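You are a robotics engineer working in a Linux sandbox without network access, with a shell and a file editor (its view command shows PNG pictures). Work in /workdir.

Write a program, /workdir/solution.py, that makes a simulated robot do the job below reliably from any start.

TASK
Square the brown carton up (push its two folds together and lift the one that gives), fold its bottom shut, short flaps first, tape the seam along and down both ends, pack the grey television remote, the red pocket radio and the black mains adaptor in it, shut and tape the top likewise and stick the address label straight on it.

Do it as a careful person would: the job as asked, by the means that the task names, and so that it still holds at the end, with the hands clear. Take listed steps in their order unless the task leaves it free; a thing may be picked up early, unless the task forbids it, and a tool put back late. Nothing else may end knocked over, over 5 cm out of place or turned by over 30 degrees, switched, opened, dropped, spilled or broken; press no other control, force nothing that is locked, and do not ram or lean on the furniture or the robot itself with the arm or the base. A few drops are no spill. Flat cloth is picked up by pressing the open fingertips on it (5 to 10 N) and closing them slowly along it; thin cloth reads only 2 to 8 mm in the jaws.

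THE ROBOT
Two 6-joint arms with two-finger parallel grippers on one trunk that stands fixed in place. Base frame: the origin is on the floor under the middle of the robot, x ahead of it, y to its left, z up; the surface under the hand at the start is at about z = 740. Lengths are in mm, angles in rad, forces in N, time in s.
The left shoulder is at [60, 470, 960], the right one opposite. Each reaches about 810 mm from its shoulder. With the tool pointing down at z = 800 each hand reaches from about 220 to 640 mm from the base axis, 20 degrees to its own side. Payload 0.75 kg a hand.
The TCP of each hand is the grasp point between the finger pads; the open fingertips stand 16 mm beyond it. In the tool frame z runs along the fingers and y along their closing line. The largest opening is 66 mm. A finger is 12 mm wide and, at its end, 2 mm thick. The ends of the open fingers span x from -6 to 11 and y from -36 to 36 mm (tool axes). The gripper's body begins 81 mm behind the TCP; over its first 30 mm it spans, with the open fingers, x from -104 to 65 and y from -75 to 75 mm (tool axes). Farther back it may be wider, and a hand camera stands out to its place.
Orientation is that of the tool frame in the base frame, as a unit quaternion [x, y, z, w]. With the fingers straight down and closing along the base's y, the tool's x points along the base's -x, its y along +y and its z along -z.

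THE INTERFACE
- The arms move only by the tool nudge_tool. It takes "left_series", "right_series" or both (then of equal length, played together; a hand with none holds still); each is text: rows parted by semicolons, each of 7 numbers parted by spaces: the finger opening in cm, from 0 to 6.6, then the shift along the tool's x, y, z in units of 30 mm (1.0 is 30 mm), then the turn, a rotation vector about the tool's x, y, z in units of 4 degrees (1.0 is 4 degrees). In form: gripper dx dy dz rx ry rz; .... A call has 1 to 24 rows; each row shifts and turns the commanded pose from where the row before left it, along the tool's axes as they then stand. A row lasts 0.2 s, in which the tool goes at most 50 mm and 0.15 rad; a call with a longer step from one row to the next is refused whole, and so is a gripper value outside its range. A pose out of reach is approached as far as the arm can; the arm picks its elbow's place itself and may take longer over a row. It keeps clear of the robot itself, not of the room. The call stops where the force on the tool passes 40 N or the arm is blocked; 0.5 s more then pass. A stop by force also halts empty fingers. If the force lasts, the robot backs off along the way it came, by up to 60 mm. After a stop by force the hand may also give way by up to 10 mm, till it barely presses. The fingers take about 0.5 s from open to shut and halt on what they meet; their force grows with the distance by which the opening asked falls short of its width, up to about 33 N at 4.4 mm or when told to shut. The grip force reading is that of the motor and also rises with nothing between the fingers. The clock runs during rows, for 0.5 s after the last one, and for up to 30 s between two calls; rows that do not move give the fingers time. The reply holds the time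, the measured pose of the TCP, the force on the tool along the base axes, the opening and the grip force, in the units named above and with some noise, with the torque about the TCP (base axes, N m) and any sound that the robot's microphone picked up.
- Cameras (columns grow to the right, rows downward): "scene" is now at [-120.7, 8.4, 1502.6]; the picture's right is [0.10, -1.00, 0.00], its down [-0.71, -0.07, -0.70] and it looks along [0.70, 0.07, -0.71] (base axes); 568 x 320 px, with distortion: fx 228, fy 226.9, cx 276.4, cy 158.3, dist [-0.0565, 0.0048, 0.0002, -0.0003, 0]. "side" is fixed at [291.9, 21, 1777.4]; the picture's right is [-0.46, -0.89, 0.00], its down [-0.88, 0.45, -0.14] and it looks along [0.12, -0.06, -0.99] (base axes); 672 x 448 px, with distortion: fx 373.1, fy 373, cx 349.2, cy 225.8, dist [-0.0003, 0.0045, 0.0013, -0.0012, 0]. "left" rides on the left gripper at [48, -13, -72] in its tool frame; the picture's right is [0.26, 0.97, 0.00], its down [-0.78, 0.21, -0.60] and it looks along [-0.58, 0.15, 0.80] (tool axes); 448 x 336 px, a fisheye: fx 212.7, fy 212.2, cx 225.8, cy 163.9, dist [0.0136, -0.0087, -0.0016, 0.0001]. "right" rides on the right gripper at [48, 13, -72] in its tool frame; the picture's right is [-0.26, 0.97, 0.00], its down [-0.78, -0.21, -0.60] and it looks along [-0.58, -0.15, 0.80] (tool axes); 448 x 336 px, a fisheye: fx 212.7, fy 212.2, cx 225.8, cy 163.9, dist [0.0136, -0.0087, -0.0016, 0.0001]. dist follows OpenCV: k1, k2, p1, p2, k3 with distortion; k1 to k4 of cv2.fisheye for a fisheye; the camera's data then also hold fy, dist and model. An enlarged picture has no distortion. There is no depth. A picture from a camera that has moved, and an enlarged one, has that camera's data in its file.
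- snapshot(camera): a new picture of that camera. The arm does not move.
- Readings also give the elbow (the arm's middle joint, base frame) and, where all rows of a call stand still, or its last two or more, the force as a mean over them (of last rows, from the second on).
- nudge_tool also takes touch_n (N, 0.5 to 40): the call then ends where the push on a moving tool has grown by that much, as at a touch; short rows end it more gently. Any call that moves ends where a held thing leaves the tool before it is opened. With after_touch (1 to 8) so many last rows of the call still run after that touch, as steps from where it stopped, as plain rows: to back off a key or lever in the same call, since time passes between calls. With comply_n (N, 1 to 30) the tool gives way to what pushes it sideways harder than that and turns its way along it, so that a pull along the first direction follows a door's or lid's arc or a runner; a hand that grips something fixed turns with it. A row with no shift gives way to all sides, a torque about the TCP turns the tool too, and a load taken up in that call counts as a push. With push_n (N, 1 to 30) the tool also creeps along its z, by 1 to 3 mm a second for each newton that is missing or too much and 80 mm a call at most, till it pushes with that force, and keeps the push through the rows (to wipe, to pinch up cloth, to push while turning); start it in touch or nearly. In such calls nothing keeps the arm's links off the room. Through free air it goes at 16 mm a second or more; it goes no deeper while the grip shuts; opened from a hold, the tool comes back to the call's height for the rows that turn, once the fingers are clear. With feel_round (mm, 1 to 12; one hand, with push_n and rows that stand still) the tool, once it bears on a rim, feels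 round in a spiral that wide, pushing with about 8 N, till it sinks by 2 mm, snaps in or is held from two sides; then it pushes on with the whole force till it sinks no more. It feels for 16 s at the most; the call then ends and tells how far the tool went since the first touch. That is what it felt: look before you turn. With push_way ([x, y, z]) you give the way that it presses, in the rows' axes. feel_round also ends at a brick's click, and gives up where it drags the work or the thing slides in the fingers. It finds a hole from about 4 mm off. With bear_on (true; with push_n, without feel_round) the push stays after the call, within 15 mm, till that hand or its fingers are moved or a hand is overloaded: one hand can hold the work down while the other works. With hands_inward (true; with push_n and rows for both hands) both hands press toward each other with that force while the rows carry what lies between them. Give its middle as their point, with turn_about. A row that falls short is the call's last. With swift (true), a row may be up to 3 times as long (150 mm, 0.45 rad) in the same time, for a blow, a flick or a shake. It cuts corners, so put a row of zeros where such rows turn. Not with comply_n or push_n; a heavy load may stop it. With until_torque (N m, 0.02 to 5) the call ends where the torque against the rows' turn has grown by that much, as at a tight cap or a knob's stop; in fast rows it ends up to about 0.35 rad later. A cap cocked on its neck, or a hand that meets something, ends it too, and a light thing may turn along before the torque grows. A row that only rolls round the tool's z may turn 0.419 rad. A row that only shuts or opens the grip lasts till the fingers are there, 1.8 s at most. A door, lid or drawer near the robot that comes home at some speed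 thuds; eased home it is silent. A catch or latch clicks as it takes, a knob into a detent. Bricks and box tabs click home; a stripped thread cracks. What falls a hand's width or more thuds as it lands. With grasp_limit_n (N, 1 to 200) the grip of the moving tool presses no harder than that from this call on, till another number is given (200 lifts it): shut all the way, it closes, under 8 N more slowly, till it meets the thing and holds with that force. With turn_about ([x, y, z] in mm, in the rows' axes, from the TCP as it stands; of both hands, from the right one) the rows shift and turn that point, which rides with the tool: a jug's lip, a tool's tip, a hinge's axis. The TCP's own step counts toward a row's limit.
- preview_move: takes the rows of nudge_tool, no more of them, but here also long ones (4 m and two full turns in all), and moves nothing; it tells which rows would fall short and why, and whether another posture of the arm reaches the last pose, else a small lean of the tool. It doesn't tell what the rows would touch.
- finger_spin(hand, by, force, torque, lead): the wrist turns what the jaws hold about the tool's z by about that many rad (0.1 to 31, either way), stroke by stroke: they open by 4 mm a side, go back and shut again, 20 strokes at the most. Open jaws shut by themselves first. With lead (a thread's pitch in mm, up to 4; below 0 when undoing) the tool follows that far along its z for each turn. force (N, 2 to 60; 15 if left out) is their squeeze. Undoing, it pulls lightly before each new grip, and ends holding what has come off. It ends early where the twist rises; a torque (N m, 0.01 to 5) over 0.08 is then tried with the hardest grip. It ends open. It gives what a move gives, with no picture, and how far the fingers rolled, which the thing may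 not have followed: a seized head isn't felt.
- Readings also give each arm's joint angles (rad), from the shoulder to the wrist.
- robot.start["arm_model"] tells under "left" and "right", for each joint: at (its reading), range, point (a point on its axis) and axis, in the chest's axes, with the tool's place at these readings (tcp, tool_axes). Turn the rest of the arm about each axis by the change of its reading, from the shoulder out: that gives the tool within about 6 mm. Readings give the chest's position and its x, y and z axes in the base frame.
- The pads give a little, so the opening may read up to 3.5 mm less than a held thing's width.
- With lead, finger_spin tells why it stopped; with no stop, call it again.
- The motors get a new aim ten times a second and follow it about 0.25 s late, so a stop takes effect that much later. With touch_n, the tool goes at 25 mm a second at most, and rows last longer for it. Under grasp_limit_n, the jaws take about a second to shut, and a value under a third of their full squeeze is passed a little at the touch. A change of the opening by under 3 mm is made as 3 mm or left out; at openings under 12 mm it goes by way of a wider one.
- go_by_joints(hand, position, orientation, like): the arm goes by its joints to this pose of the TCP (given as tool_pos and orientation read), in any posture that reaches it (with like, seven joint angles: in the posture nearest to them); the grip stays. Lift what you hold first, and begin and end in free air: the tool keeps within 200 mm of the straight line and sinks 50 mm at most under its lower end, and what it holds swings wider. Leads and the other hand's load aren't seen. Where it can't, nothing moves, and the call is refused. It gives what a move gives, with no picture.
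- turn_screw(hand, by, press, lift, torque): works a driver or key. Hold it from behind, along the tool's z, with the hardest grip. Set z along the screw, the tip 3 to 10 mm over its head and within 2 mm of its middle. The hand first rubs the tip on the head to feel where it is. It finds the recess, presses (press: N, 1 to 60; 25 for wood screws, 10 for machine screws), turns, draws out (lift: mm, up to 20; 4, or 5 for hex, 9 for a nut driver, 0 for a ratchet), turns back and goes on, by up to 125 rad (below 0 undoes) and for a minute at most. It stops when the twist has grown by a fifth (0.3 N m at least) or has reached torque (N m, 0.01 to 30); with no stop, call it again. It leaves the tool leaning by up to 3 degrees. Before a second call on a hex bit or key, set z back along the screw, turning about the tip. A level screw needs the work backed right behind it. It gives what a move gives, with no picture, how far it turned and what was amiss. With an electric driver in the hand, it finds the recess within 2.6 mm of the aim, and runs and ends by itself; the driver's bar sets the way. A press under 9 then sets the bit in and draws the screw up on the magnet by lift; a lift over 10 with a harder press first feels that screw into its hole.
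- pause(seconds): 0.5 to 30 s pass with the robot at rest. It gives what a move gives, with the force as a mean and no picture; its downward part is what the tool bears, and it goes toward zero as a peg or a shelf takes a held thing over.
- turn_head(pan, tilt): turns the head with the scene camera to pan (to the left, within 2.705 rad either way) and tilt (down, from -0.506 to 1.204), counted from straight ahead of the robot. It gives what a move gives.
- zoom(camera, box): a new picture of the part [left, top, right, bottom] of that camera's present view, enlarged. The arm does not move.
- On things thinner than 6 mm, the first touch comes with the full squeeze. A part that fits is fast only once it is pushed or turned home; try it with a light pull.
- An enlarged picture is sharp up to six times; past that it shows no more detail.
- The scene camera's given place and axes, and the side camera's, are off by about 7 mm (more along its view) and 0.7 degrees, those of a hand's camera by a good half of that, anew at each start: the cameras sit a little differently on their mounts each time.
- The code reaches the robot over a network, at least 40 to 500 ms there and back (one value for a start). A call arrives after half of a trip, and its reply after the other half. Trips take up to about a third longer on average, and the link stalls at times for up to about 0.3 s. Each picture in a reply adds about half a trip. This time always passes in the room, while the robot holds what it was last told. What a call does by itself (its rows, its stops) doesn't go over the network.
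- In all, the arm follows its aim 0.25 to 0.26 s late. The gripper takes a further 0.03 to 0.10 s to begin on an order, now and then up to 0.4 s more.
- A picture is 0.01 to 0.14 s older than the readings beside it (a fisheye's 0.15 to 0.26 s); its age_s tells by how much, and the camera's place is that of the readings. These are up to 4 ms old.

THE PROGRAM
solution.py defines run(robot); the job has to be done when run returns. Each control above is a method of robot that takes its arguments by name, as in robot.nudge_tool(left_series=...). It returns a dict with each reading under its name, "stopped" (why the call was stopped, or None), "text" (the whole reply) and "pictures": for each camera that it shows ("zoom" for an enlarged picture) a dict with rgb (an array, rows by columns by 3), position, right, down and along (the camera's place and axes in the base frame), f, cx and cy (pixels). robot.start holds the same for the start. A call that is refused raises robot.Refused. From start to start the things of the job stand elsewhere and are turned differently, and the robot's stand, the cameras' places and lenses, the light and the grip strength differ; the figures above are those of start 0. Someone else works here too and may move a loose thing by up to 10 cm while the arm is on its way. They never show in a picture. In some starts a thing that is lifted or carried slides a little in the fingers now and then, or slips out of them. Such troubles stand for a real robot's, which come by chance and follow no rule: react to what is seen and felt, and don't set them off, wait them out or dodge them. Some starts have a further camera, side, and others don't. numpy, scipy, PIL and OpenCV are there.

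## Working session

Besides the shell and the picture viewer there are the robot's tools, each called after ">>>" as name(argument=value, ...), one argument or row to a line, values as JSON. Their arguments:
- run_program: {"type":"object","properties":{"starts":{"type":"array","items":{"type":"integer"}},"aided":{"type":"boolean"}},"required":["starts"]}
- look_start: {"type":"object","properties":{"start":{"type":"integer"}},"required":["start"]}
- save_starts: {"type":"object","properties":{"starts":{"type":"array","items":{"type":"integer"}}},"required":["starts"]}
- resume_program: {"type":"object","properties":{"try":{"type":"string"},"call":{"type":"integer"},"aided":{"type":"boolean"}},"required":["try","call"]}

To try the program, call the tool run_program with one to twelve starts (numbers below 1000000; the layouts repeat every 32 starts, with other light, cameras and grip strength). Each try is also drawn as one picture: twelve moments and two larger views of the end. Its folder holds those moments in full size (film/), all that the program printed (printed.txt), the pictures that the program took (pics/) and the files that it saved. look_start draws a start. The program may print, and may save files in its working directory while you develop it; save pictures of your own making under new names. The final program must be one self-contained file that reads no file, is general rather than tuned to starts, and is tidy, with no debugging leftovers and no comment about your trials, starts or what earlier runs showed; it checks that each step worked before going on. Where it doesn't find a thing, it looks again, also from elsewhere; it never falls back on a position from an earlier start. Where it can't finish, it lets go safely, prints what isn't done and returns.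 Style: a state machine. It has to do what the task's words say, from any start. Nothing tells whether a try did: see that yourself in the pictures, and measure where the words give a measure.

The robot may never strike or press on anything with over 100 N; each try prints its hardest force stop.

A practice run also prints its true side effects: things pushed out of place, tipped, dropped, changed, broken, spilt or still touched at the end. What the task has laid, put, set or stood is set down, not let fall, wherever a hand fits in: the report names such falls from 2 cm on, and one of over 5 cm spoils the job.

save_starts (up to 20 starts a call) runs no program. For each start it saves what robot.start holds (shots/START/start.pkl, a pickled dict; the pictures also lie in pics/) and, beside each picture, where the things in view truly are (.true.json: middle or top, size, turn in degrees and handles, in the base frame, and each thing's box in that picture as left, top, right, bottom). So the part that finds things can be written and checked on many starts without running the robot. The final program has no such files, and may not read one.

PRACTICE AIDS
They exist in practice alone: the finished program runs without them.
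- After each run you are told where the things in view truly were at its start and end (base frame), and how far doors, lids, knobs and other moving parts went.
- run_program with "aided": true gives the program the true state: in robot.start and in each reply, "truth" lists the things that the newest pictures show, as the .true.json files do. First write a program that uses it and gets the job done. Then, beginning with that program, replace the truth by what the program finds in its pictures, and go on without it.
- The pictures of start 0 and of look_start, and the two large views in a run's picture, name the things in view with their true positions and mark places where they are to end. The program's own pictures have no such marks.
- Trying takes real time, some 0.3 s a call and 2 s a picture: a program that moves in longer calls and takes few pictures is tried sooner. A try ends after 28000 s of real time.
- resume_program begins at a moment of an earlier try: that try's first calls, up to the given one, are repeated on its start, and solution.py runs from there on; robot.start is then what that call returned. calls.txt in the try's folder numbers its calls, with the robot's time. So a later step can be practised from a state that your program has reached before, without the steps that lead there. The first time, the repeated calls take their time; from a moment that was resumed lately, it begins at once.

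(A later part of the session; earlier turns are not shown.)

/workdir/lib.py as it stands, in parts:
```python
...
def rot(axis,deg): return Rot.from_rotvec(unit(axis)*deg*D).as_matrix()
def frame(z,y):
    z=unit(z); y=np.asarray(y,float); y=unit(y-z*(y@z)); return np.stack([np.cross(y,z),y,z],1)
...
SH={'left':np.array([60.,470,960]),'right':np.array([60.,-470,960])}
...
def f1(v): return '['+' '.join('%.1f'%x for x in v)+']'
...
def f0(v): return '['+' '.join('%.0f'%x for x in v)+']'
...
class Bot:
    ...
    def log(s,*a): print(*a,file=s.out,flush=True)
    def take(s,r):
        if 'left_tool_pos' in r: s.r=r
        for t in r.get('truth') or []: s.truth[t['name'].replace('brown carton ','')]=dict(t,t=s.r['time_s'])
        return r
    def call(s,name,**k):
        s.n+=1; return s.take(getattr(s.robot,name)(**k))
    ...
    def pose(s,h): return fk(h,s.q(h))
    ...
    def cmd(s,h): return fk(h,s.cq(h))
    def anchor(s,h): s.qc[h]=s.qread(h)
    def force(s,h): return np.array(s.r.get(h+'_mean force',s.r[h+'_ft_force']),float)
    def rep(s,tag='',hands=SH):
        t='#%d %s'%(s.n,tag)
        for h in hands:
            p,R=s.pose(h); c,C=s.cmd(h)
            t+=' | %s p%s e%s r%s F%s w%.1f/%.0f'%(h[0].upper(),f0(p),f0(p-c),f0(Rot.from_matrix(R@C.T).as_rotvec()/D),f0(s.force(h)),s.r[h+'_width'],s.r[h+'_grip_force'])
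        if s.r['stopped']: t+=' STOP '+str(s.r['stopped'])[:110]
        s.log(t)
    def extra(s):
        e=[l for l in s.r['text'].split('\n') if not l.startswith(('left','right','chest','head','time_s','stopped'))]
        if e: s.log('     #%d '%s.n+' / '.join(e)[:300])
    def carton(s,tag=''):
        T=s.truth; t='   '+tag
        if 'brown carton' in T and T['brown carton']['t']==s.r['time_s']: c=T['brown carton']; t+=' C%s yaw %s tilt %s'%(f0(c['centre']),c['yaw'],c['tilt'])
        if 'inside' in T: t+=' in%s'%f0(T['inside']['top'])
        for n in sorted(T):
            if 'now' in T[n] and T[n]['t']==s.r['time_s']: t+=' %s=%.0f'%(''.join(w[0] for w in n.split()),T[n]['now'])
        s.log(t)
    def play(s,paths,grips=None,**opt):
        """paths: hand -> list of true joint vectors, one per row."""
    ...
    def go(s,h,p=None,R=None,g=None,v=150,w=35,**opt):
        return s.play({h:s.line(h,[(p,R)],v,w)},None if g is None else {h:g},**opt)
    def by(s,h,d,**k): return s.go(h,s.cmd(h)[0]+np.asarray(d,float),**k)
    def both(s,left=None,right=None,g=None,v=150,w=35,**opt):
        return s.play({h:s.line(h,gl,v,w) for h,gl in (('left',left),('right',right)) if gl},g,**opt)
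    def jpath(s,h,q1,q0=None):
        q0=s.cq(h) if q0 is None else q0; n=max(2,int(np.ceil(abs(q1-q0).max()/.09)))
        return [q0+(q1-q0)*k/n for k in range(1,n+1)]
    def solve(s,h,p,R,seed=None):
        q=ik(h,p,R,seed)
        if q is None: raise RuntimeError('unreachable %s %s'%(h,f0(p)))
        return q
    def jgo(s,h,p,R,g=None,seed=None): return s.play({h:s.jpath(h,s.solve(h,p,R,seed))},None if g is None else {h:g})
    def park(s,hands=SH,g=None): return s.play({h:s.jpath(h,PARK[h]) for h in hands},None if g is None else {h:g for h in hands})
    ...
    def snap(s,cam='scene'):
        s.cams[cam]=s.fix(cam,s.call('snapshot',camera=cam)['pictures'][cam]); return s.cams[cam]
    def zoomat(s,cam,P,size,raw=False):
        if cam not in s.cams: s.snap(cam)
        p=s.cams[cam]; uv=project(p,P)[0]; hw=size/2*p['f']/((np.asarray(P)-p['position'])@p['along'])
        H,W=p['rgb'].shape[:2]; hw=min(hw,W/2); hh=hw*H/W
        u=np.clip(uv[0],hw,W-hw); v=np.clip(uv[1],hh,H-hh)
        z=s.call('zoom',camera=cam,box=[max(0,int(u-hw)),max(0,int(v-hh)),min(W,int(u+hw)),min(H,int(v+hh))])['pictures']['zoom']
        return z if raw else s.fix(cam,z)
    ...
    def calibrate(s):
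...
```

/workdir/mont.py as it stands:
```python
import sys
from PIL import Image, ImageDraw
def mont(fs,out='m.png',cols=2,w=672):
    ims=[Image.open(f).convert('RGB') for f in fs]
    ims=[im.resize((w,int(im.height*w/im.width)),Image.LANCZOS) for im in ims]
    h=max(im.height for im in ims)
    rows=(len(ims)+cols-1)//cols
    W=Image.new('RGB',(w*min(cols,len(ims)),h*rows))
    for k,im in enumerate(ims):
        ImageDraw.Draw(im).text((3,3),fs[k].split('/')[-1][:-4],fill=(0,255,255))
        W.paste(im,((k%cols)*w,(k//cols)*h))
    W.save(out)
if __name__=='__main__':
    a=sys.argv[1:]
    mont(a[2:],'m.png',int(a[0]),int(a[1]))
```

View /workdir/m.png

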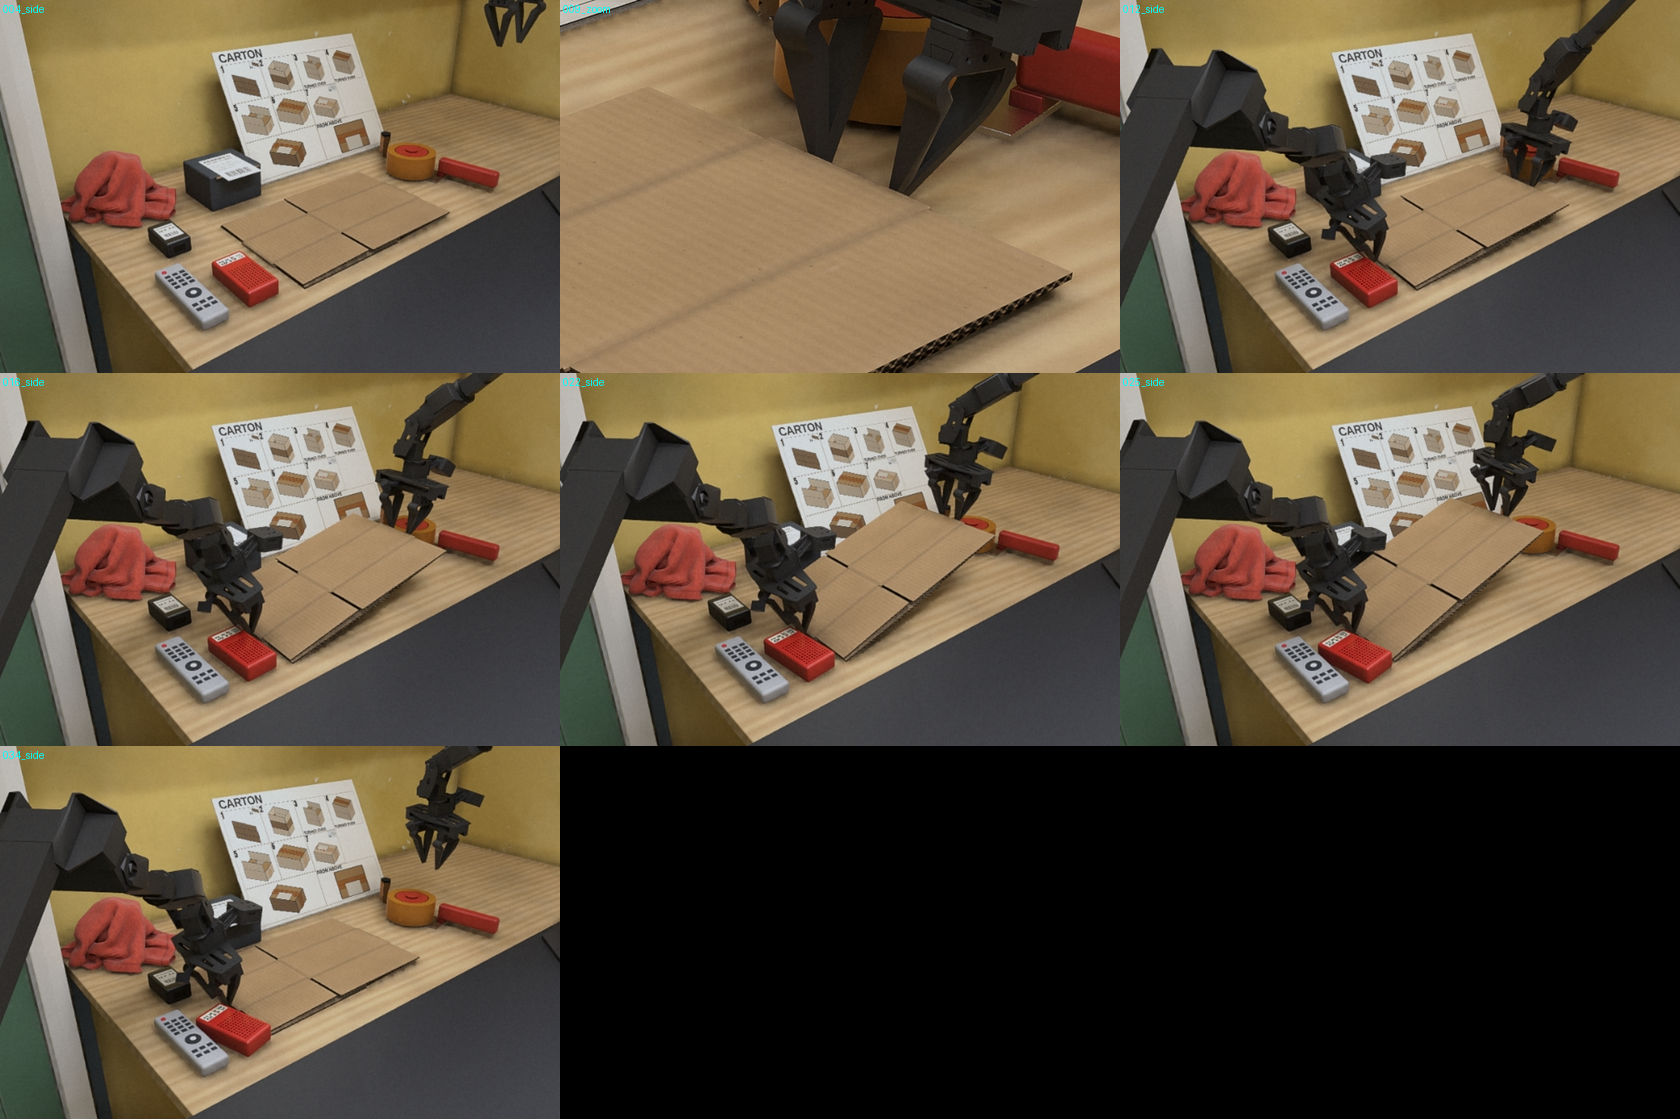

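```bash
cd /workdir; python3 - <<'E'
import re
s=open('lib.py').read()
s=s.replace("""('left','right','chest','head','time_s','stopped')""","""('left','right','chest','head','time_s','stopped','stops so far')""")
s=s.replace("""' %s=%.0f'%(''.join(w[0] for w in n.split()),T[n]['now'])""","""' %s=%g'%(''.join(w[0] for w in n.split()),T[n]['now']+0)""")
open('lib.py','w').write(s)
E
cat > exp3.py <<'E'
from lib import *
def tipped(p,R): return p-16*R[:,2]
def geo(b):
    c=b.truth['inside']; yaw=c['yaw']+90
    ex=rot(Z,yaw)@X; ey=rot(Z,yaw)@Y
    C=np.array(c['top'],float)+40*ex; C[2]=740
    return C,ex,ey
def lw(b):
    T=b.truth; return [T[k]['now'] if k!='back wall' else round(180-T[k]['now'],1) for k in ('left wall','right wall','back wall') if k in T and T[k]['t']==b.r['time_s']][:1]
def trial(b,tl,tr,hl,hr,mode='x'):
    C,ex,ey=geo(b); LF=C+110*ey; RF=C-260*ey
    cl=ex if mode=='x' else ey
    RL=frame(-Z*np.cos(tl*D)-ey*np.sin(tl*D),cl); RR=frame(-Z*np.cos(tr*D)+ey*np.sin(tr*D),cl)
    g=40 if mode=='x' else 0
    b.log('TRIAL',tl,tr,hl,hr,mode)
    gl,gr=(16,20) if mode=='x' else (10,14)
    b.play({'left':b.jpath('left',b.solve('left',tipped(LF+gl*ey+50*Z,RL),RL)),'right':b.jpath('right',b.solve('right',tipped(RF-gr*ey+50*Z,RR),RR))},{'left':g,'right':g})
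    b.both([(tipped(LF+gl*ey+(hl-6)*Z,RL),RL)],[(tipped(RF-gr*ey+(hr-6)*Z,RR),RR)],v=60); b.rep('down')
    for h in SH: b.anchor(h)
    def tips(): return ' '.join(f1((lambda p,R:np.array([ex,ey,Z])@(p+16*R[:,2]-C))(*b.pose(h))) for h in SH)
    b.log('   tips',tips())
    pl,pr=b.cmd('left')[0],b.cmd('right')[0]
    for d,up in ((0,0),(8,0),(16,0),(16,12),(16,22),(20,22)):
        b.both([(pl-(gl-6+d/2)*ey-2*Z,RL)],[(pr+(gr+d)*ey+up*Z,RR)],v=40)
        b.log('   ',d,up,tips(),'FL',f0(b.force('left')),'FR',f0(b.force('right')),'lw',lw(b),'tilt',b.truth['brown carton']['tilt'],'STOP' if b.r['stopped'] else '')
        if lw(b) and lw(b)[0]>4: b.log('OPENED'); return True
        if b.r['stopped']: break
    b.zoomat('side',RF,120)
    b.go('right',b.cmd('right')[0]*[1,1,0]+pr[2]*Z-8*ey,v=40)
    b.both([(pl+3*ey,RL),(pl+60*Z,RL)],[(pr,RR),(pr+60*Z,RR)],v=80)
    b.park(); b.snap()
def closeup(b):
    C,ex,ey=geo(b); RF=C-260*ey
    R=frame(-Z,ex)
    if (R[:,0]@ey)>0: R=frame(-Z,-ex)
    b.jgo('right',RF+45*ex*-1+45*Z,R); b.snap('right'); b.zoomat('right',RF-44*ex+9*Z,60); b.park()
E
cat > solution.py <<'E'
import sys; sys.path.insert(0,'/workdir')
from exp3 import *
TR={0:[(0,0,0,0),(0,-8,0,0),(-8,-8,0,0),(15,15,0,6),(15,15,0,8)],
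    19:[(15,20,0,2),(15,20,0,4),(15,20,0,6),(15,20,0,8),(10,20,0,5)],
    7:[(5,5,0,0,'y'),(22,22,3,8,'y'),(22,22,2,6,'y'),(16,16,0,0,'y')]}
def run(robot):
    b=Bot(robot,500); b.calibrate(); b.snap('side')
    if b.start==7: closeup(b)
    for t in TR[b.start]:
        try:
            if trial(b,*t): break
        except RuntimeError as e: b.log('ERR',e)
E
```

```text
(no output)
```

>>> run_program(
  starts=[0,19,7],
  aided=true,
)

```text
start 0: the program ran to its end; ended at 137 s after 88 calls; force stops 4, the hardest at 40 N; side effects: parcel is still touched; parcel right is still touched; parcel back is still touched; parcel left is still touched; picture: runs/011_start0/film.png
truly, at the start (base frame, mm): brown carton middle [375.0, -80.0, 742.0], turned -90.0 degrees; grey television remote middle [340.0, 175.0, 750.0], turned -90.0 degrees; brown carton inside top [335.0, -80.0, 818.0], turned -90.0 degrees; red pocket radio middle [320.0, 92.0, 754.0], turned -90.0 degrees; black mains adaptor middle [495.0, 130.0, 755.0], turned -90.0 degrees; address label middle [579.0, -50.0, 815.0], turned -90.0 degrees; brown carton back wall middle [375.0, -230.0, 751.0], turned to 178.0 degrees (shut 90.0, open 0.0); brown carton back top flap middle [459.0, -230.0, 751.0], turned to 0.0 degrees (shut 90.0, open 0.0); brown carton back bottom flap middle [291.0, -230.0, 751.0], turned to 0.0 degrees (shut 90.0, open 0.0); brown carton left wall middle [375.0, -45.0, 748.0], turned to 2.0 degrees (shut 90.0, open 0.0); brown carton front top flap middle [459.0, -80.0, 742.0], turned to 0.0 degrees (shut 90.0, open 0.0); brown carton front bottom flap middle [291.0, -80.0, 742.0], turned to 0.0 degrees (shut 90.0, open 0.0); brown carton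 left top flap middle [455.0, -45.0, 748.0], turned to 0.0 degrees (shut 90.0, open 0.0); brown carton left bottom flap middle [295.0, -45.0, 748.0], turned to 0.0 degrees (shut 90.0, open 0.0); label feeder middle [605.0, -50.0, 777.0], turned -90.0 degrees; red tape gun middle [405.0, -460.0, 769.0], turned 10.0 degrees
truly, at the end (base frame, mm): brown carton middle [387.0, -75.0, 743.0], turned -95.0 degrees; grey television remote middle [340.0, 175.0, 750.0], turned -90.0 degrees; brown carton inside top [347.0, -73.0, 820.0], turned -95.0 degrees; red pocket radio middle [320.0, 92.0, 754.0], turned -90.0 degrees; black mains adaptor middle [495.0, 130.0, 755.0], turned -90.0 degrees; address label middle [579.0, -50.0, 815.0], turned -90.0 degrees; brown carton left wall middle [390.0, -40.0, 755.0], turned to 5.6 degrees (shut 90.0, open 0.0); brown carton left top flap middle [469.0, -46.0, 755.0], turned to -0.7 degrees (shut 90.0, open 0.0); brown carton left bottom flap middle [310.0, -33.0, 755.0], turned to 0.0 degrees (shut 90.0, open 0.0); brown carton back wall middle [375.0, -224.0, 760.0], turned to 174.4 degrees (shut 90.0, open 0.0); red tape gun middle [405.0, -460.0, 769.0], turned 10.0 degrees; brown carton front top flap middle [470.0, -81.0, 744.0], turned to 1.0 degrees (shut 90.0, open 0.0); brown carton back bottom flap middle [291.0, -217.0, 760.0], turned to 0.1 degrees (shut 90.0, open 0.0); brown carton front bottom flap middle [303.0, -68.0, 743.0], turned to -0.0 degrees (shut 90.0, open 0.0); brown carton back top flap middle [459.0, -230.0, 760.0], turned to 0.0 degrees (shut 90.0, open 0.0); label feeder middle [605.0, -50.0, 777.0], turned -90.0 degrees
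truly, parts that move: brown carton back wall turns from 90 (shut) to 0 (open) degrees: 178 at the start, 174.4 to 178 on the way, 174.4 at the end; brown carton back top flap turns from 90 (shut) to 0 (open) degrees: 0 at the start, 0 to 0 on the way, 0 at the end; brown carton back bottom flap turns from 90 (shut) to 0 (open) degrees: 0 at the start, 0 to 0.1 on the way, 0.1 at the end; brown carton left wall turns from 90 (shut) to 0 (open) degrees: 2 at the start, 2 to 5.6 on the way, 5.6 at the end; brown carton front top flap turns from 90 (shut) to 0 (open) degrees: 0 at the start, 0 to 1.1 on the way, 1 at the end; brown carton front bottom flap turns from 90 (shut) to 0 (open) degrees: 0 at the start, 0 to 0 on the way, -0 at the end; brown carton left top flap turns from 90 (shut) to 0 (open) degrees: 0 at the start, -0.7 to 0 on the way, -0.7 at the end; brown carton left bottom flap turns from 90 (shut) to 0 (open) degrees: 0 at the start, 0 to 0 on the way, 0 at the end

start 19: the program ran to its end; ended at 128 s after 78 calls; force stops 4, the hardest at 55 N; side effects: none; picture: runs/011_start19/film.png
truly, at the start (base frame, mm): brown carton middle [412.0, -85.0, 742.0], turned -105.0 degrees; grey television remote middle [370.0, 162.0, 750.0], turned -86.0 degrees; brown carton inside top [374.0, -75.0, 818.0], turned -105.0 degrees; red pocket radio middle [338.0, 87.0, 754.0], turned -89.0 degrees; black mains adaptor middle [530.0, 140.0, 755.0], turned -77.0 degrees; address label middle [596.0, -45.0, 815.0], turned -81.0 degrees; brown carton back bottom flap middle [293.0, -209.0, 751.0], turned to 0.0 degrees (shut 90.0, open 0.0); brown carton front bottom flap middle [331.0, -64.0, 742.0], turned to 0.0 degrees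 (shut 90.0, open 0.0); brown carton left bottom flap middle [344.0, -31.0, 748.0], turned to 0.0 degrees (shut 90.0, open 0.0); brown carton back wall middle [374.0, -230.0, 751.0], turned to 178.0 degrees (shut 90.0, open 0.0); brown carton left wall middle [421.0, -51.0, 748.0], turned to 2.0 degrees (shut 90.0, open 0.0); brown carton back top flap middle [456.0, -251.0, 751.0], turned to 0.0 degrees (shut 90.0, open 0.0); brown carton front top flap middle [493.0, -106.0, 742.0], turned to 0.0 degrees (shut 90.0, open 0.0); brown carton left top flap middle [498.0, -71.0, 748.0], turned to 0.0 degrees (shut 90.0, open 0.0); red t-shirt middle [691.0, 139.0, 772.0], its own corners (two of the hem, then the upper outer ends) [[687.0, 218.0, 741.0], [695.0, 146.0, 741.0], [593.0, 90.0, 741.0], [768.0, 194.0, 741.0]], the middle of its top edge [669.0, 55.0, 745.0], 20% lying open; label feeder middle [622.0, -41.0, 777.0], turned -81.0 degrees
truly, at the end (base frame, mm): grey television remote middle [370.0, 162.0, 750.0], turned -86.0 degrees; brown carton inside top [380.0, -58.0, 818.0], turned -105.0 degrees; red pocket radio middle [339.0, 95.0, 754.0], turned -91.0 degrees; black mains adaptor middle [530.0, 140.0, 755.0], turned -77.0 degrees; address label middle [596.0, -45.0, 815.0], turned -81.0 degrees; red tape gun middle [405.0, -451.0, 769.0], turned 11.0 degrees; brown carton right wall middle [371.0, -247.0, 744.0], turned to 2.0 degrees (shut 90.0, open 0.0); brown carton right top flap middle [449.0, -267.0, 744.0], turned to -0.0 degrees (shut 90.0, open 0.0); mug middle [70.0, -810.0, 847.0], turned 110.0 degrees; brown carton right bottom flap middle [294.0, -226.0, 744.0], turned to -0.0 degrees (shut 90.0, open 0.0)
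truly, parts that move: brown carton back bottom flap turns from 90 (shut) to 0 (open) degrees: 0 at the start, 0 to 0 on the way, 0 at the end; brown carton front bottom flap turns from 90 (shut) to 0 (open) degrees: 0 at the start, 0 to 0.1 on the way, 0 at the end; brown carton left bottom flap turns from 90 (shut) to 0 (open) degrees: 0 at the start, 0 to 0 on the way, 0 at the end; brown carton back wall turns from 90 (shut) to 0 (open) degrees: 178 at the start, 178 to 178 on the way, 178 at the end; brown carton left wall turns from 90 (shut) to 0 (open) degrees: 2 at the start, 2 to 2 on the way, 2 at the end; brown carton back top flap turns from 90 (shut) to 0 (open) degrees: 0 at the start, 0 to 0 on the way, 0 at the end; brown carton front top flap turns from 90 (shut) to 0 (open) degrees: 0 at the start, 0 to 0.1 on the way, 0.1 at the end; brown carton left top flap turns from 90 (shut) to 0 (open) degrees: 0 at the start, 0 to 0 on the way, 0 at the end

start 7: the program ran to its end; ended at 120 s after 87 calls; force stops 5, the hardest at 42 N; side effects: none; picture: runs/011_start7/film.png
truly, at the start (base frame, mm): brown carton middle [433.0, -87.0, 742.0], turned -79.0 degrees; grey television remote middle [381.0, 180.0, 750.0], turned 84.0 degrees; brown carton inside top [394.0, -94.0, 818.0], turned -79.0 degrees; red pocket radio middle [326.0, 81.0, 754.0], turned -87.0 degrees; black mains adaptor middle [565.0, 110.0, 755.0], turned -96.0 degrees; address label middle [613.0, -33.0, 815.0], turned -100.0 degrees; brown carton left bottom flap middle [348.0, -67.0, 748.0], turned to 0.0 degrees (shut 90.0, open 0.0); brown carton front bottom flap middle [351.0, -102.0, 742.0], turned to 0.0 degrees (shut 90.0, open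 0.0); brown carton left wall middle [427.0, -52.0, 748.0], turned to 2.0 degrees (shut 90.0, open 0.0); brown carton back bottom flap middle [378.0, -250.0, 751.0], turned to 0.0 degrees (shut 90.0, open 0.0); brown carton back wall middle [461.0, -234.0, 751.0], turned to 178.0 degrees (shut 90.0, open 0.0); brown carton left top flap middle [505.0, -38.0, 748.0], turned to 0.0 degrees (shut 90.0, open 0.0); brown carton right bottom flap middle [389.0, -283.0, 744.0], turned to -0.0 degrees (shut 90.0, open 0.0); brown carton front top flap middle [516.0, -71.0, 742.0], turned to 0.0 degrees (shut 90.0, open 0.0); brown carton back top flap middle [543.0, -219.0, 751.0], turned to 0.0 degrees (shut 90.0, open 0.0); label feeder middle [639.0, -38.0, 777.0], turned -100.0 degrees
truly, at the end (base frame, mm): brown carton middle [433.0, -84.0, 742.0], turned -79.0 degrees; grey television remote middle [381.0, 180.0, 750.0], turned 84.0 degrees; brown carton inside top [394.0, -92.0, 818.0], turned -79.0 degrees; red pocket radio middle [326.0, 81.0, 754.0], turned -87.0 degrees; black mains adaptor middle [565.0, 110.0, 755.0], turned -96.0 degrees; address label middle [613.0, -33.0, 815.0], turned -100.0 degrees; red tape gun middle [501.0, -413.0, 769.0], turned -5.0 degrees; mug middle [120.0, -810.0, 847.0], turned 110.0 degrees; brown carton right bottom flap middle [389.0, -281.0, 744.0], turned to -0.0 degrees (shut 90.0, open 0.0); brown carton back bottom flap middle [379.0, -247.0, 751.0], turned to 0.0 degrees (shut 90.0, open 0.0)
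truly, parts that move: brown carton left bottom flap turns from 90 (shut) to 0 (open) degrees: 0 at the start, 0 to 0 on the way, 0 at the end; brown carton front bottom flap turns from 90 (shut) to 0 (open) degrees: 0 at the start, 0 to 0 on the way, 0 at the end; brown carton left wall turns from 90 (shut) to 0 (open) degrees: 2 at the start, 2 to 2 on the way, 2 at the end; brown carton back bottom flap turns from 90 (shut) to 0 (open) degrees: 0 at the start, 0 to 0 on the way, 0 at the end; brown carton back wall turns from 90 (shut) to 0 (open) degrees: 178 at the start, 178 to 178 on the way, 178 at the end; brown carton left top flap turns from 90 (shut) to 0 (open) degrees: 0 at the start, 0 to 0 on the way, 0 at the end; brown carton right bottom flap turns from 90 (shut) to 0 (open) degrees: -0 at the start, -0 to -0 on the way, -0 at the end; brown carton front top flap turns from 90 (shut) to 0 (open) degrees: 0 at the start, 0 to 0 on the way, 0 at the end
```

```bash
cd /workdir; for s in 0 19 7; do grep -vE '^\[|^cal|#' runs/011_start$s/log.txt | cut -c1-140; done; python3 mont.py 3 560 $(ls runs/011_start7/pics/*zoom.png | tail -5 | head -3) $(ls runs/011_start7/pics/*right.png | tail -1) $(ls runs/011_start0/pics/*zoom.png | tail -2)
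```

```text
TRIAL 0 0 0 0 x
   tips [2.3 124.4 -0.0] [3.4 -277.4 -1.4]
    0 0 [5.8 120.1 -0.2] [2.9 -268.9 -2.0] FL [-14 25 11] FR [-12 -18 14] lw [2.0] tilt 0 
    8 0 [6.2 120.3 -0.6] [2.6 -269.3 -1.9] FL [-19 32 13] FR [-14 -27 16] lw [2.0] tilt 0 
    16 0 [6.1 120.0 -0.6] [2.0 -269.1 -2.1] FL [4 -7 2] FR [7 1 4] lw [2.0] tilt 0 STOP
TRIAL 0 -8 0 0 x
   tips [4.1 122.4 2.7] [5.3 -278.0 -0.7]
    0 0 [4.9 117.9 -0.3] [3.3 -273.5 -0.9] FL [-13 19 7] FR [-10 -18 13] lw [2.0] tilt 0 
    8 0 [5.7 117.7 0.4] [3.0 -273.3 -0.9] FL [-17 28 11] FR [-12 -27 16] lw [2.0] tilt 0 
    16 0 [6.8 118.0 0.1] [3.8 -272.7 -0.4] FL [1 -3 1] FR [1 -0 3] lw [2.0] tilt 0 STOP
TRIAL -8 -8 0 0 x
   tips [2.7 123.6 4.7] [3.9 -279.3 -0.6]
    0 0 [3.3 118.7 0.5] [2.7 -273.8 -0.9] FL [-14 24 7] FR [-11 -18 13] lw [2.0] tilt 0 
    8 0 [4.7 118.8 -0.1] [3.2 -273.4 -0.5] FL [-16 28 8] FR [-14 -26 20] lw [2.0] tilt 0 
    16 0 [8.0 119.6 0.5] [2.7 -273.0 -0.9] FL [10 -12 2] FR [2 2 3] lw [2.0] tilt 0 STOP
TRIAL 15 15 0 6 x
   tips [-1.2 125.5 2.9] [2.8 -279.4 6.3]
    0 0 [3.9 118.7 2.2] [-1.1 -266.6 1.5] FL [-12 21 12] FR [-10 -12 7] lw [2.0] tilt 0 
    8 0 [7.8 120.4 2.4] [0.4 -264.7 1.0] FL [-12 28 14] FR [-11 -20 5] lw [2.0] tilt 0 
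    16 0 [13.2 122.5 2.1] [0.9 -262.3 -1.2] FL [-12 33 17] FR [-11 -25 6] lw [2.6] tilt 0 
    16 12 [14.1 121.9 3.1] [-3.0 -262.5 -0.6] FL [-11 31 16] FR [-3 -21 -11] lw [2.0] tilt 1 
    16 22 [13.8 122.2 2.0] [-2.8 -262.4 10.0] FL [-10 30 16] FR [1 -21 -12] lw [2.0] tilt 2 
    20 22 [15.1 122.4 2.7] [-2.9 -262.2 10.0] FL [8 -7 2] FR [6 -1 0] lw [2.0] tilt 2 STOP
TRIAL 15 15 0 8 x
   tips [2.6 123.5 3.6] [3.0 -279.4 7.3]
    0 0 [6.0 119.9 2.0] [-0.8 -265.5 4.4] FL [-11 19 10] FR [-10 -9 4] lw [2.0] tilt 0 
    8 0 [9.0 120.8 2.6] [0.1 -263.9 4.3] FL [-12 25 13] FR [-13 -16 4] lw [2.0] tilt 0 
    16 0 [13.9 123.8 2.4] [0.1 -260.9 2.9] FL [-11 31 14] FR [-12 -24 7] lw [2.0] tilt 1 
    16 12 [13.8 123.8 2.6] [-4.0 -261.2 3.1] FL [-12 30 15] FR [-0 -18 -11] lw [2.0] tilt 1 
    16 22 [14.0 123.6 2.1] [-4.7 -260.6 12.7] FL [-10 28 14] FR [-4 -19 -10] lw [5.6] tilt 1 
OPENED
TRIAL 15 20 0 2 x
   tips [2.1 125.5 4.3] [2.3 -275.1 1.5]
    0 0 [5.1 123.4 3.7] [4.5 -273.7 1.7] FL [17 -15 3] FR [2 1 0] lw [2.0] tilt 0 STOP
TRIAL 15 20 0 4 x
   tips [4.1 126.4 4.4] [0.8 -279.6 2.2]
    0 0 [6.1 123.4 3.4] [2.2 -276.9 1.7] FL [15 -16 2] FR [-0 1 3] lw [2.0] tilt 0 STOP
TRIAL 15 20 0 6 x
   tips [4.3 125.8 5.2] [2.2 -279.6 4.3]
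    0 0 [6.2 123.3 3.1] [-0.4 -263.0 2.1] FL [-18 23 10] FR [-9 -2 4] lw [2.0] tilt 0 
    8 0 [7.2 122.1 3.4] [-0.3 -259.9 1.2] FL [-20 27 12] FR [-14 -11 10] lw [2.0] tilt 0 
    16 0 [9.5 122.9 3.4] [0.8 -258.8 1.4] FL [-18 28 12] FR [-20 -24 19] lw [2.0] tilt 0 
    16 12 [10.1 123.0 3.6] [-1.1 -258.3 1.9] FL [-17 29 12] FR [-3 -15 -9] lw [2.0] tilt 0 
    16 22 [10.7 122.6 4.3] [-3.0 -258.1 9.6] FL [-16 27 11] FR [1 -12 -12] lw [2.0] tilt 0 
    20 22 [11.6 123.9 3.8] [-4.0 -257.8 10.0] FL [-20 32 14] FR [-6 -18 -9] lw [2.0] tilt 0 
TRIAL 15 20 0 8 x
   tips [0.0 126.1 3.8] [-1.2 -280.3 1.9]
    0 0 [2.0 124.9 4.4] [-1.9 -279.3 1.4] FL [14 -13 2] FR [1 -1 3] lw [2.0] tilt 0 STOP
TRIAL 10 20 0 5 x
   tips [3.3 127.0 4.0] [1.4 -277.4 3.4]
    0 0 [6.1 124.4 3.3] [0.9 -262.1 1.3] FL [-18 23 9] FR [-10 -4 5] lw [2.0] tilt 0 
    8 0 [8.2 122.4 3.5] [1.4 -260.6 1.4] FL [-16 23 10] FR [-17 -18 17] lw [2.0] tilt 0 
    16 0 [10.6 122.6 3.7] [1.7 -260.4 1.7] FL [18 -18 1] FR [-2 -2 5] lw [2.0] tilt 0 STOP
TRIAL 5 5 0 0 y
   tips [-3.2 119.1 6.1] [13.8 -272.9 50.9]
    0 0 [-2.7 116.8 9.9] [10.2 -262.0 53.6] FL [-6 9 -2] FR [-16 -5 2] lw [2.0] tilt 0 
    8 0 [-1.3 109.6 18.0] [10.4 -254.6 53.4] FL [-12 16 3] FR [-16 -5 1] lw [2.0] tilt 0 
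    16 0 [-1.4 105.6 20.0] [10.3 -246.3 53.3] FL [-13 18 3] FR [-16 -6 2] lw [2.0] tilt 0 
    16 12 [-1.1 105.1 20.3] [6.5 -245.6 54.6] FL [-13 17 3] FR [-8 -4 -4] lw [2.0] tilt 0 
    16 22 [-0.8 104.5 20.9] [4.1 -245.5 58.0] FL [-12 15 4] FR [-2 -0 -9] lw [2.0] tilt 0 
    20 22 [-0.4 103.6 20.8] [3.8 -242.4 58.2] FL [-14 18 2] FR [-3 -2 -8] lw [2.0] tilt 0 
TRIAL 22 22 3 8 y
   tips [1.7 119.9 30.1] [12.1 -272.1 50.1]
    0 0 [1.6 118.3 33.0] [7.2 -260.6 53.1] FL [-6 7 -3] FR [-15 -2 3] lw [2.0] tilt 0 
    8 0 [3.4 113.0 39.4] [7.0 -252.2 53.5] FL [-9 10 -0] FR [-10 -3 3] lw [2.0] tilt 0 
    16 0 [4.8 106.7 45.6] [7.2 -244.5 53.4] FL [-11 14 2] FR [-4 -2 4] lw [2.0] tilt 0 
    16 12 [4.9 106.9 45.7] [4.0 -242.9 53.8] FL [-11 13 3] FR [-7 -2 -5] lw [2.0] tilt 0 
    16 22 [5.1 106.6 45.2] [1.7 -242.9 58.7] FL [-10 12 3] FR [-3 -0 -8] lw [2.0] tilt 0 
    20 22 [4.5 104.6 44.0] [2.1 -240.8 59.1] FL [-12 14 2] FR [-2 -2 -8] lw [2.0] tilt 0 
TRIAL 22 22 2 6 y
   tips [-0.0 122.9 20.2] [10.2 -271.6 49.9]
    0 0 [0.7 120.9 21.8] [6.3 -259.4 52.5] FL [-1 2 -3] FR [-15 -3 2] lw [2.0] tilt 0 
    8 0 [1.9 115.5 26.0] [5.4 -251.3 52.1] FL [-6 6 -2] FR [-13 -3 3] lw [2.0] tilt 0 
    16 0 [3.1 109.5 32.0] [5.3 -243.2 51.5] FL [-8 10 0] FR [-12 -2 4] lw [2.0] tilt 0 
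    16 12 [3.5 109.2 32.5] [2.3 -242.4 52.3] FL [-9 9 1] FR [-5 -1 -5] lw [2.0] tilt 0 
    16 22 [3.7 108.9 32.8] [0.2 -242.1 57.3] FL [-9 10 1] FR [-3 -0 -9] lw [2.0] tilt 0 
    20 22 [4.7 106.3 35.9] [1.0 -239.4 58.2] FL [-11 13 2] FR [4 1 -7] lw [2.0] tilt 0 
TRIAL 16 16 0 0 y
   tips [4.2 115.4 17.0] [14.2 -272.8 40.6]
    0 0 [6.0 112.5 26.6] [10.9 -260.2 44.0] FL [-10 11 1] FR [-16 -4 2] lw [2.0] tilt 0 
    8 0 [7.4 107.4 31.5] [10.0 -253.0 43.5] FL [-12 13 3] FR [-10 -2 4] lw [2.0] tilt 0 
    16 0 [8.2 102.6 32.2] [10.3 -244.6 43.9] FL [-12 15 2] FR [-4 -1 4] lw [2.0] tilt 0 
    16 12 [7.2 102.0 31.6] [6.9 -244.4 44.8] FL [-11 13 2] FR [-7 -2 -5] lw [2.0] tilt 0 
    16 22 [7.5 101.4 32.3] [5.2 -244.0 48.2] FL [-11 13 2] FR [-2 -1 -9] lw [2.0] tilt 0 
    20 22 [7.0 100.1 31.9] [4.9 -241.6 48.8] FL [-13 16 2] FR [-0 -1 -8] lw [2.0] tilt 0 
```

View /workdir/m.png

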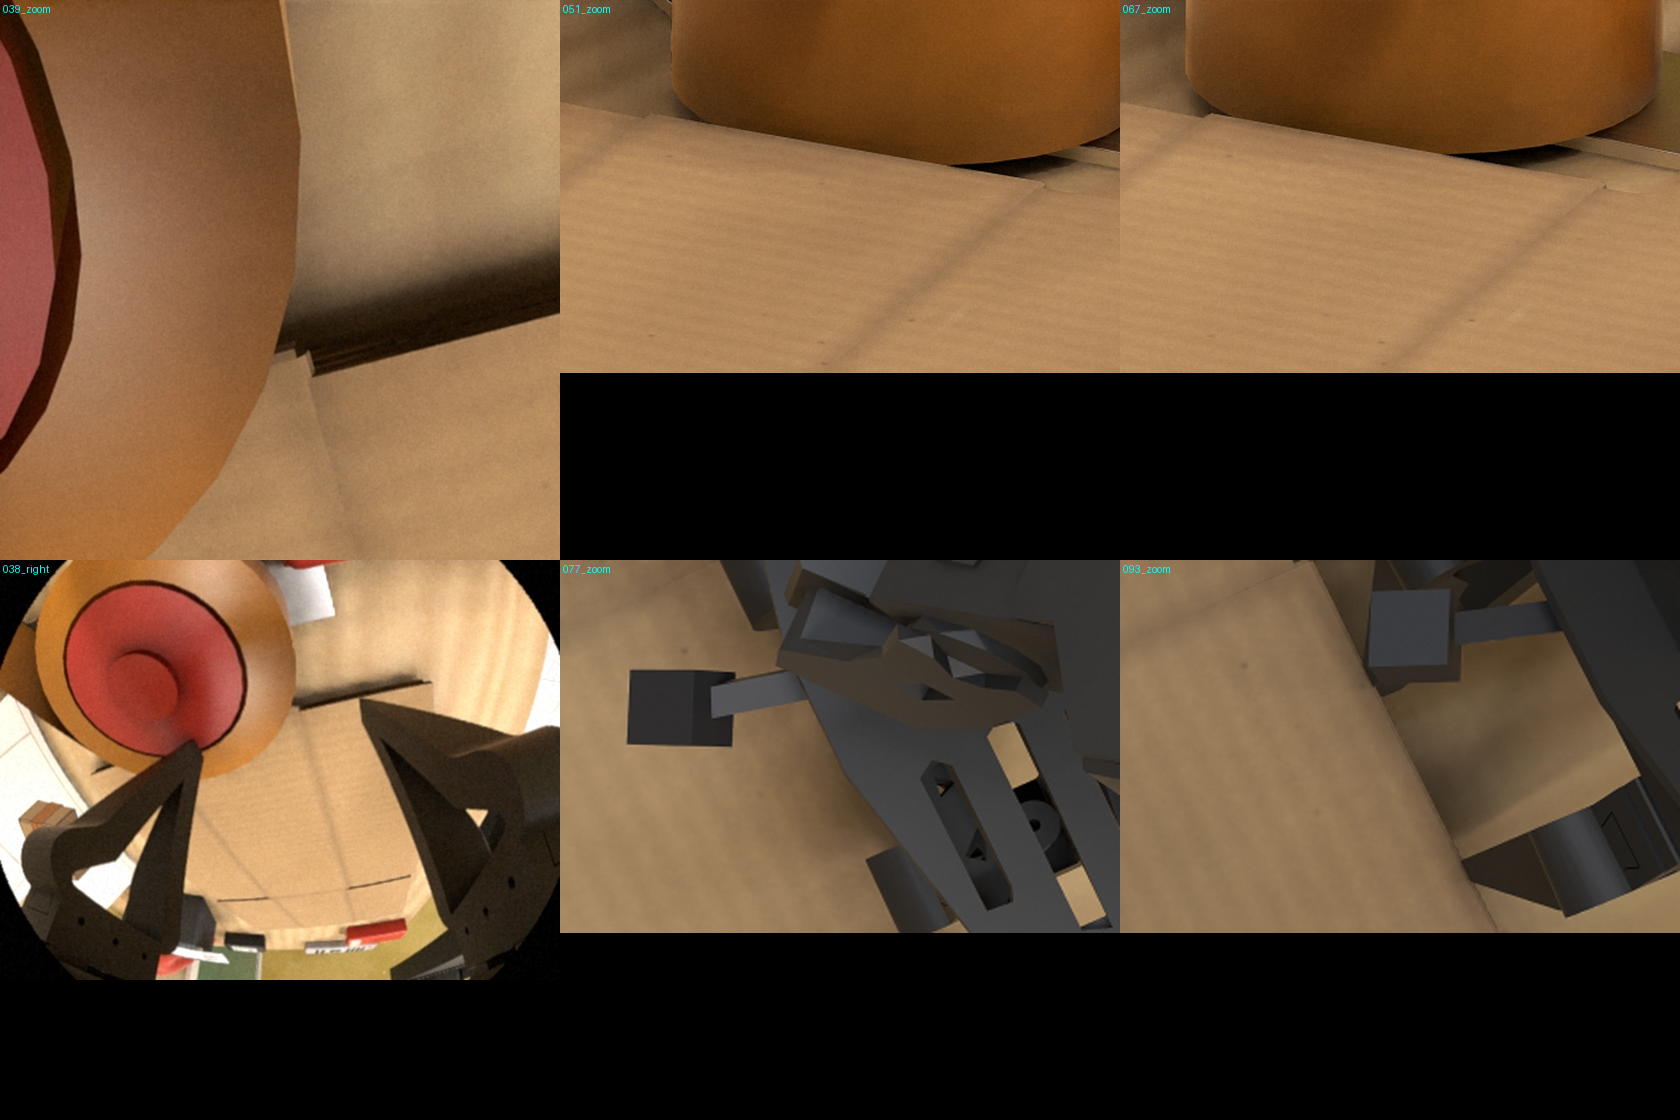

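```bash
cd /workdir; cat > exp3.py <<'E'
from lib import *
def tipped(p,R): return p-16*R[:,2]
def geo(b):
    c=b.truth['inside']; yaw=c['yaw']+90
    ex=rot(Z,yaw)@X; ey=rot(Z,yaw)@Y
    C=np.array(c['top'],float)+40*ex; C[2]=740
    return C,ex,ey
def lw(b):
    T=b.truth; return [T[k]['now'] if k!='back wall' else round(180-T[k]['now'],1) for k in ('left wall','right wall','back wall') if k in T and T[k]['t']==b.r['time_s']][:1]
def trial(b,tl,ml,tr,hr,over):
    C,ex,ey=geo(b); LF=C+110*ey; RF=C-260*ey
    RL=frame(-Z*np.cos(tl*D)-ey*np.sin(tl*D),ex if ml=='x' else ey); RR=frame(-Z*np.cos(tr*D)+ey*np.sin(tr*D),ex)
    b.log('TRIAL',tl,ml,tr,hr)
    gl,gr=14,22
    b.play({'left':b.jpath('left',b.solve('left',tipped(LF+gl*ey+50*Z,RL),RL)),'right':b.jpath('right',b.solve('right',tipped(RF-gr*ey+50*Z,RR),RR))},{'left':40 if ml=='x' else 0,'right':40})
    b.both([(tipped(LF+gl*ey-12*Z,RL),RL)],[(tipped(RF-gr*ey+(hr-6)*Z,RR),RR)],v=60); b.rep('down')
    for h in SH: b.anchor(h)
    def tips(): return ' '.join(f1((lambda p,R:np.array([ex,ey,Z])@(p+16*R[:,2]-C))(*b.pose(h))) for h in SH)
    b.log('   tips',tips())
    b.by('left',-5*Z); pl,pr=b.cmd('left')[0],b.cmd('right')[0]
    ok=False
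    for d,up in ((12,0),(20,0),(20,12),(20,22),(22,32),(24,42)):
        b.go('right',pr+(gr+d)*ey+up*Z,RR,v=40)
        b.log('   ',d,up,tips(),'FL',f0(b.force('left')),'FR',f0(b.force('right')),'lw',lw(b),'tilt',b.truth['brown carton']['tilt'],'STOP' if b.r['stopped'] else '')
        if lw(b) and lw(b)[0]>6: ok=True; break
        if b.r['stopped']: break
    if ok:
        C,ex,ey=geo(b); H=C-110*ey
        for a in (20,35,50,65,80,95)+over:
            r=140
            b.go('right',tipped(H-(r*np.cos(a*D))*ey+r*np.sin(a*D)*Z,RR),v=80); b.rep('arc%d'%a); b.carton()
            if a in (50,95,125): b.snap('side')
        for k in range(4): b.by('right',-40*ey,v=60); b.carton()
        b.call('pause',seconds=5); b.snap('side'); b.carton()
        return True
    b.go('right',b.cmd('right')[0]*[1,1,0]+pr[2]*Z-8*ey,v=40)
    b.both([(pl+3*ey,RL),(pl+60*Z,RL)],[(pr,RR),(pr+60*Z,RR)],v=80)
    b.park(); b.snap()
E
cat > solution.py <<'E'
import sys; sys.path.insert(0,'/workdir')
from exp3 import *
TR={0:[(12,'x',-10,0,()),(30,'y',-10,0,()),(30,'y',12,8,())],
    29:[(30,'y',-10,0,(110,125)),(30,'y',12,8,(110,125)),(30,'y',12,6,(110,125))],
    13:[(30,'y',12,8,(110,)),(30,'y',-10,0,(110,)),(30,'y',12,10,(110,))]}
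def run(robot):
    b=Bot(robot,500); b.calibrate(); b.snap('side')
    for t in TR[b.start]:
        try:
            if trial(b,*t): break
        except RuntimeError as e: b.log('ERR',e)
E
```

```text
(no output)
```

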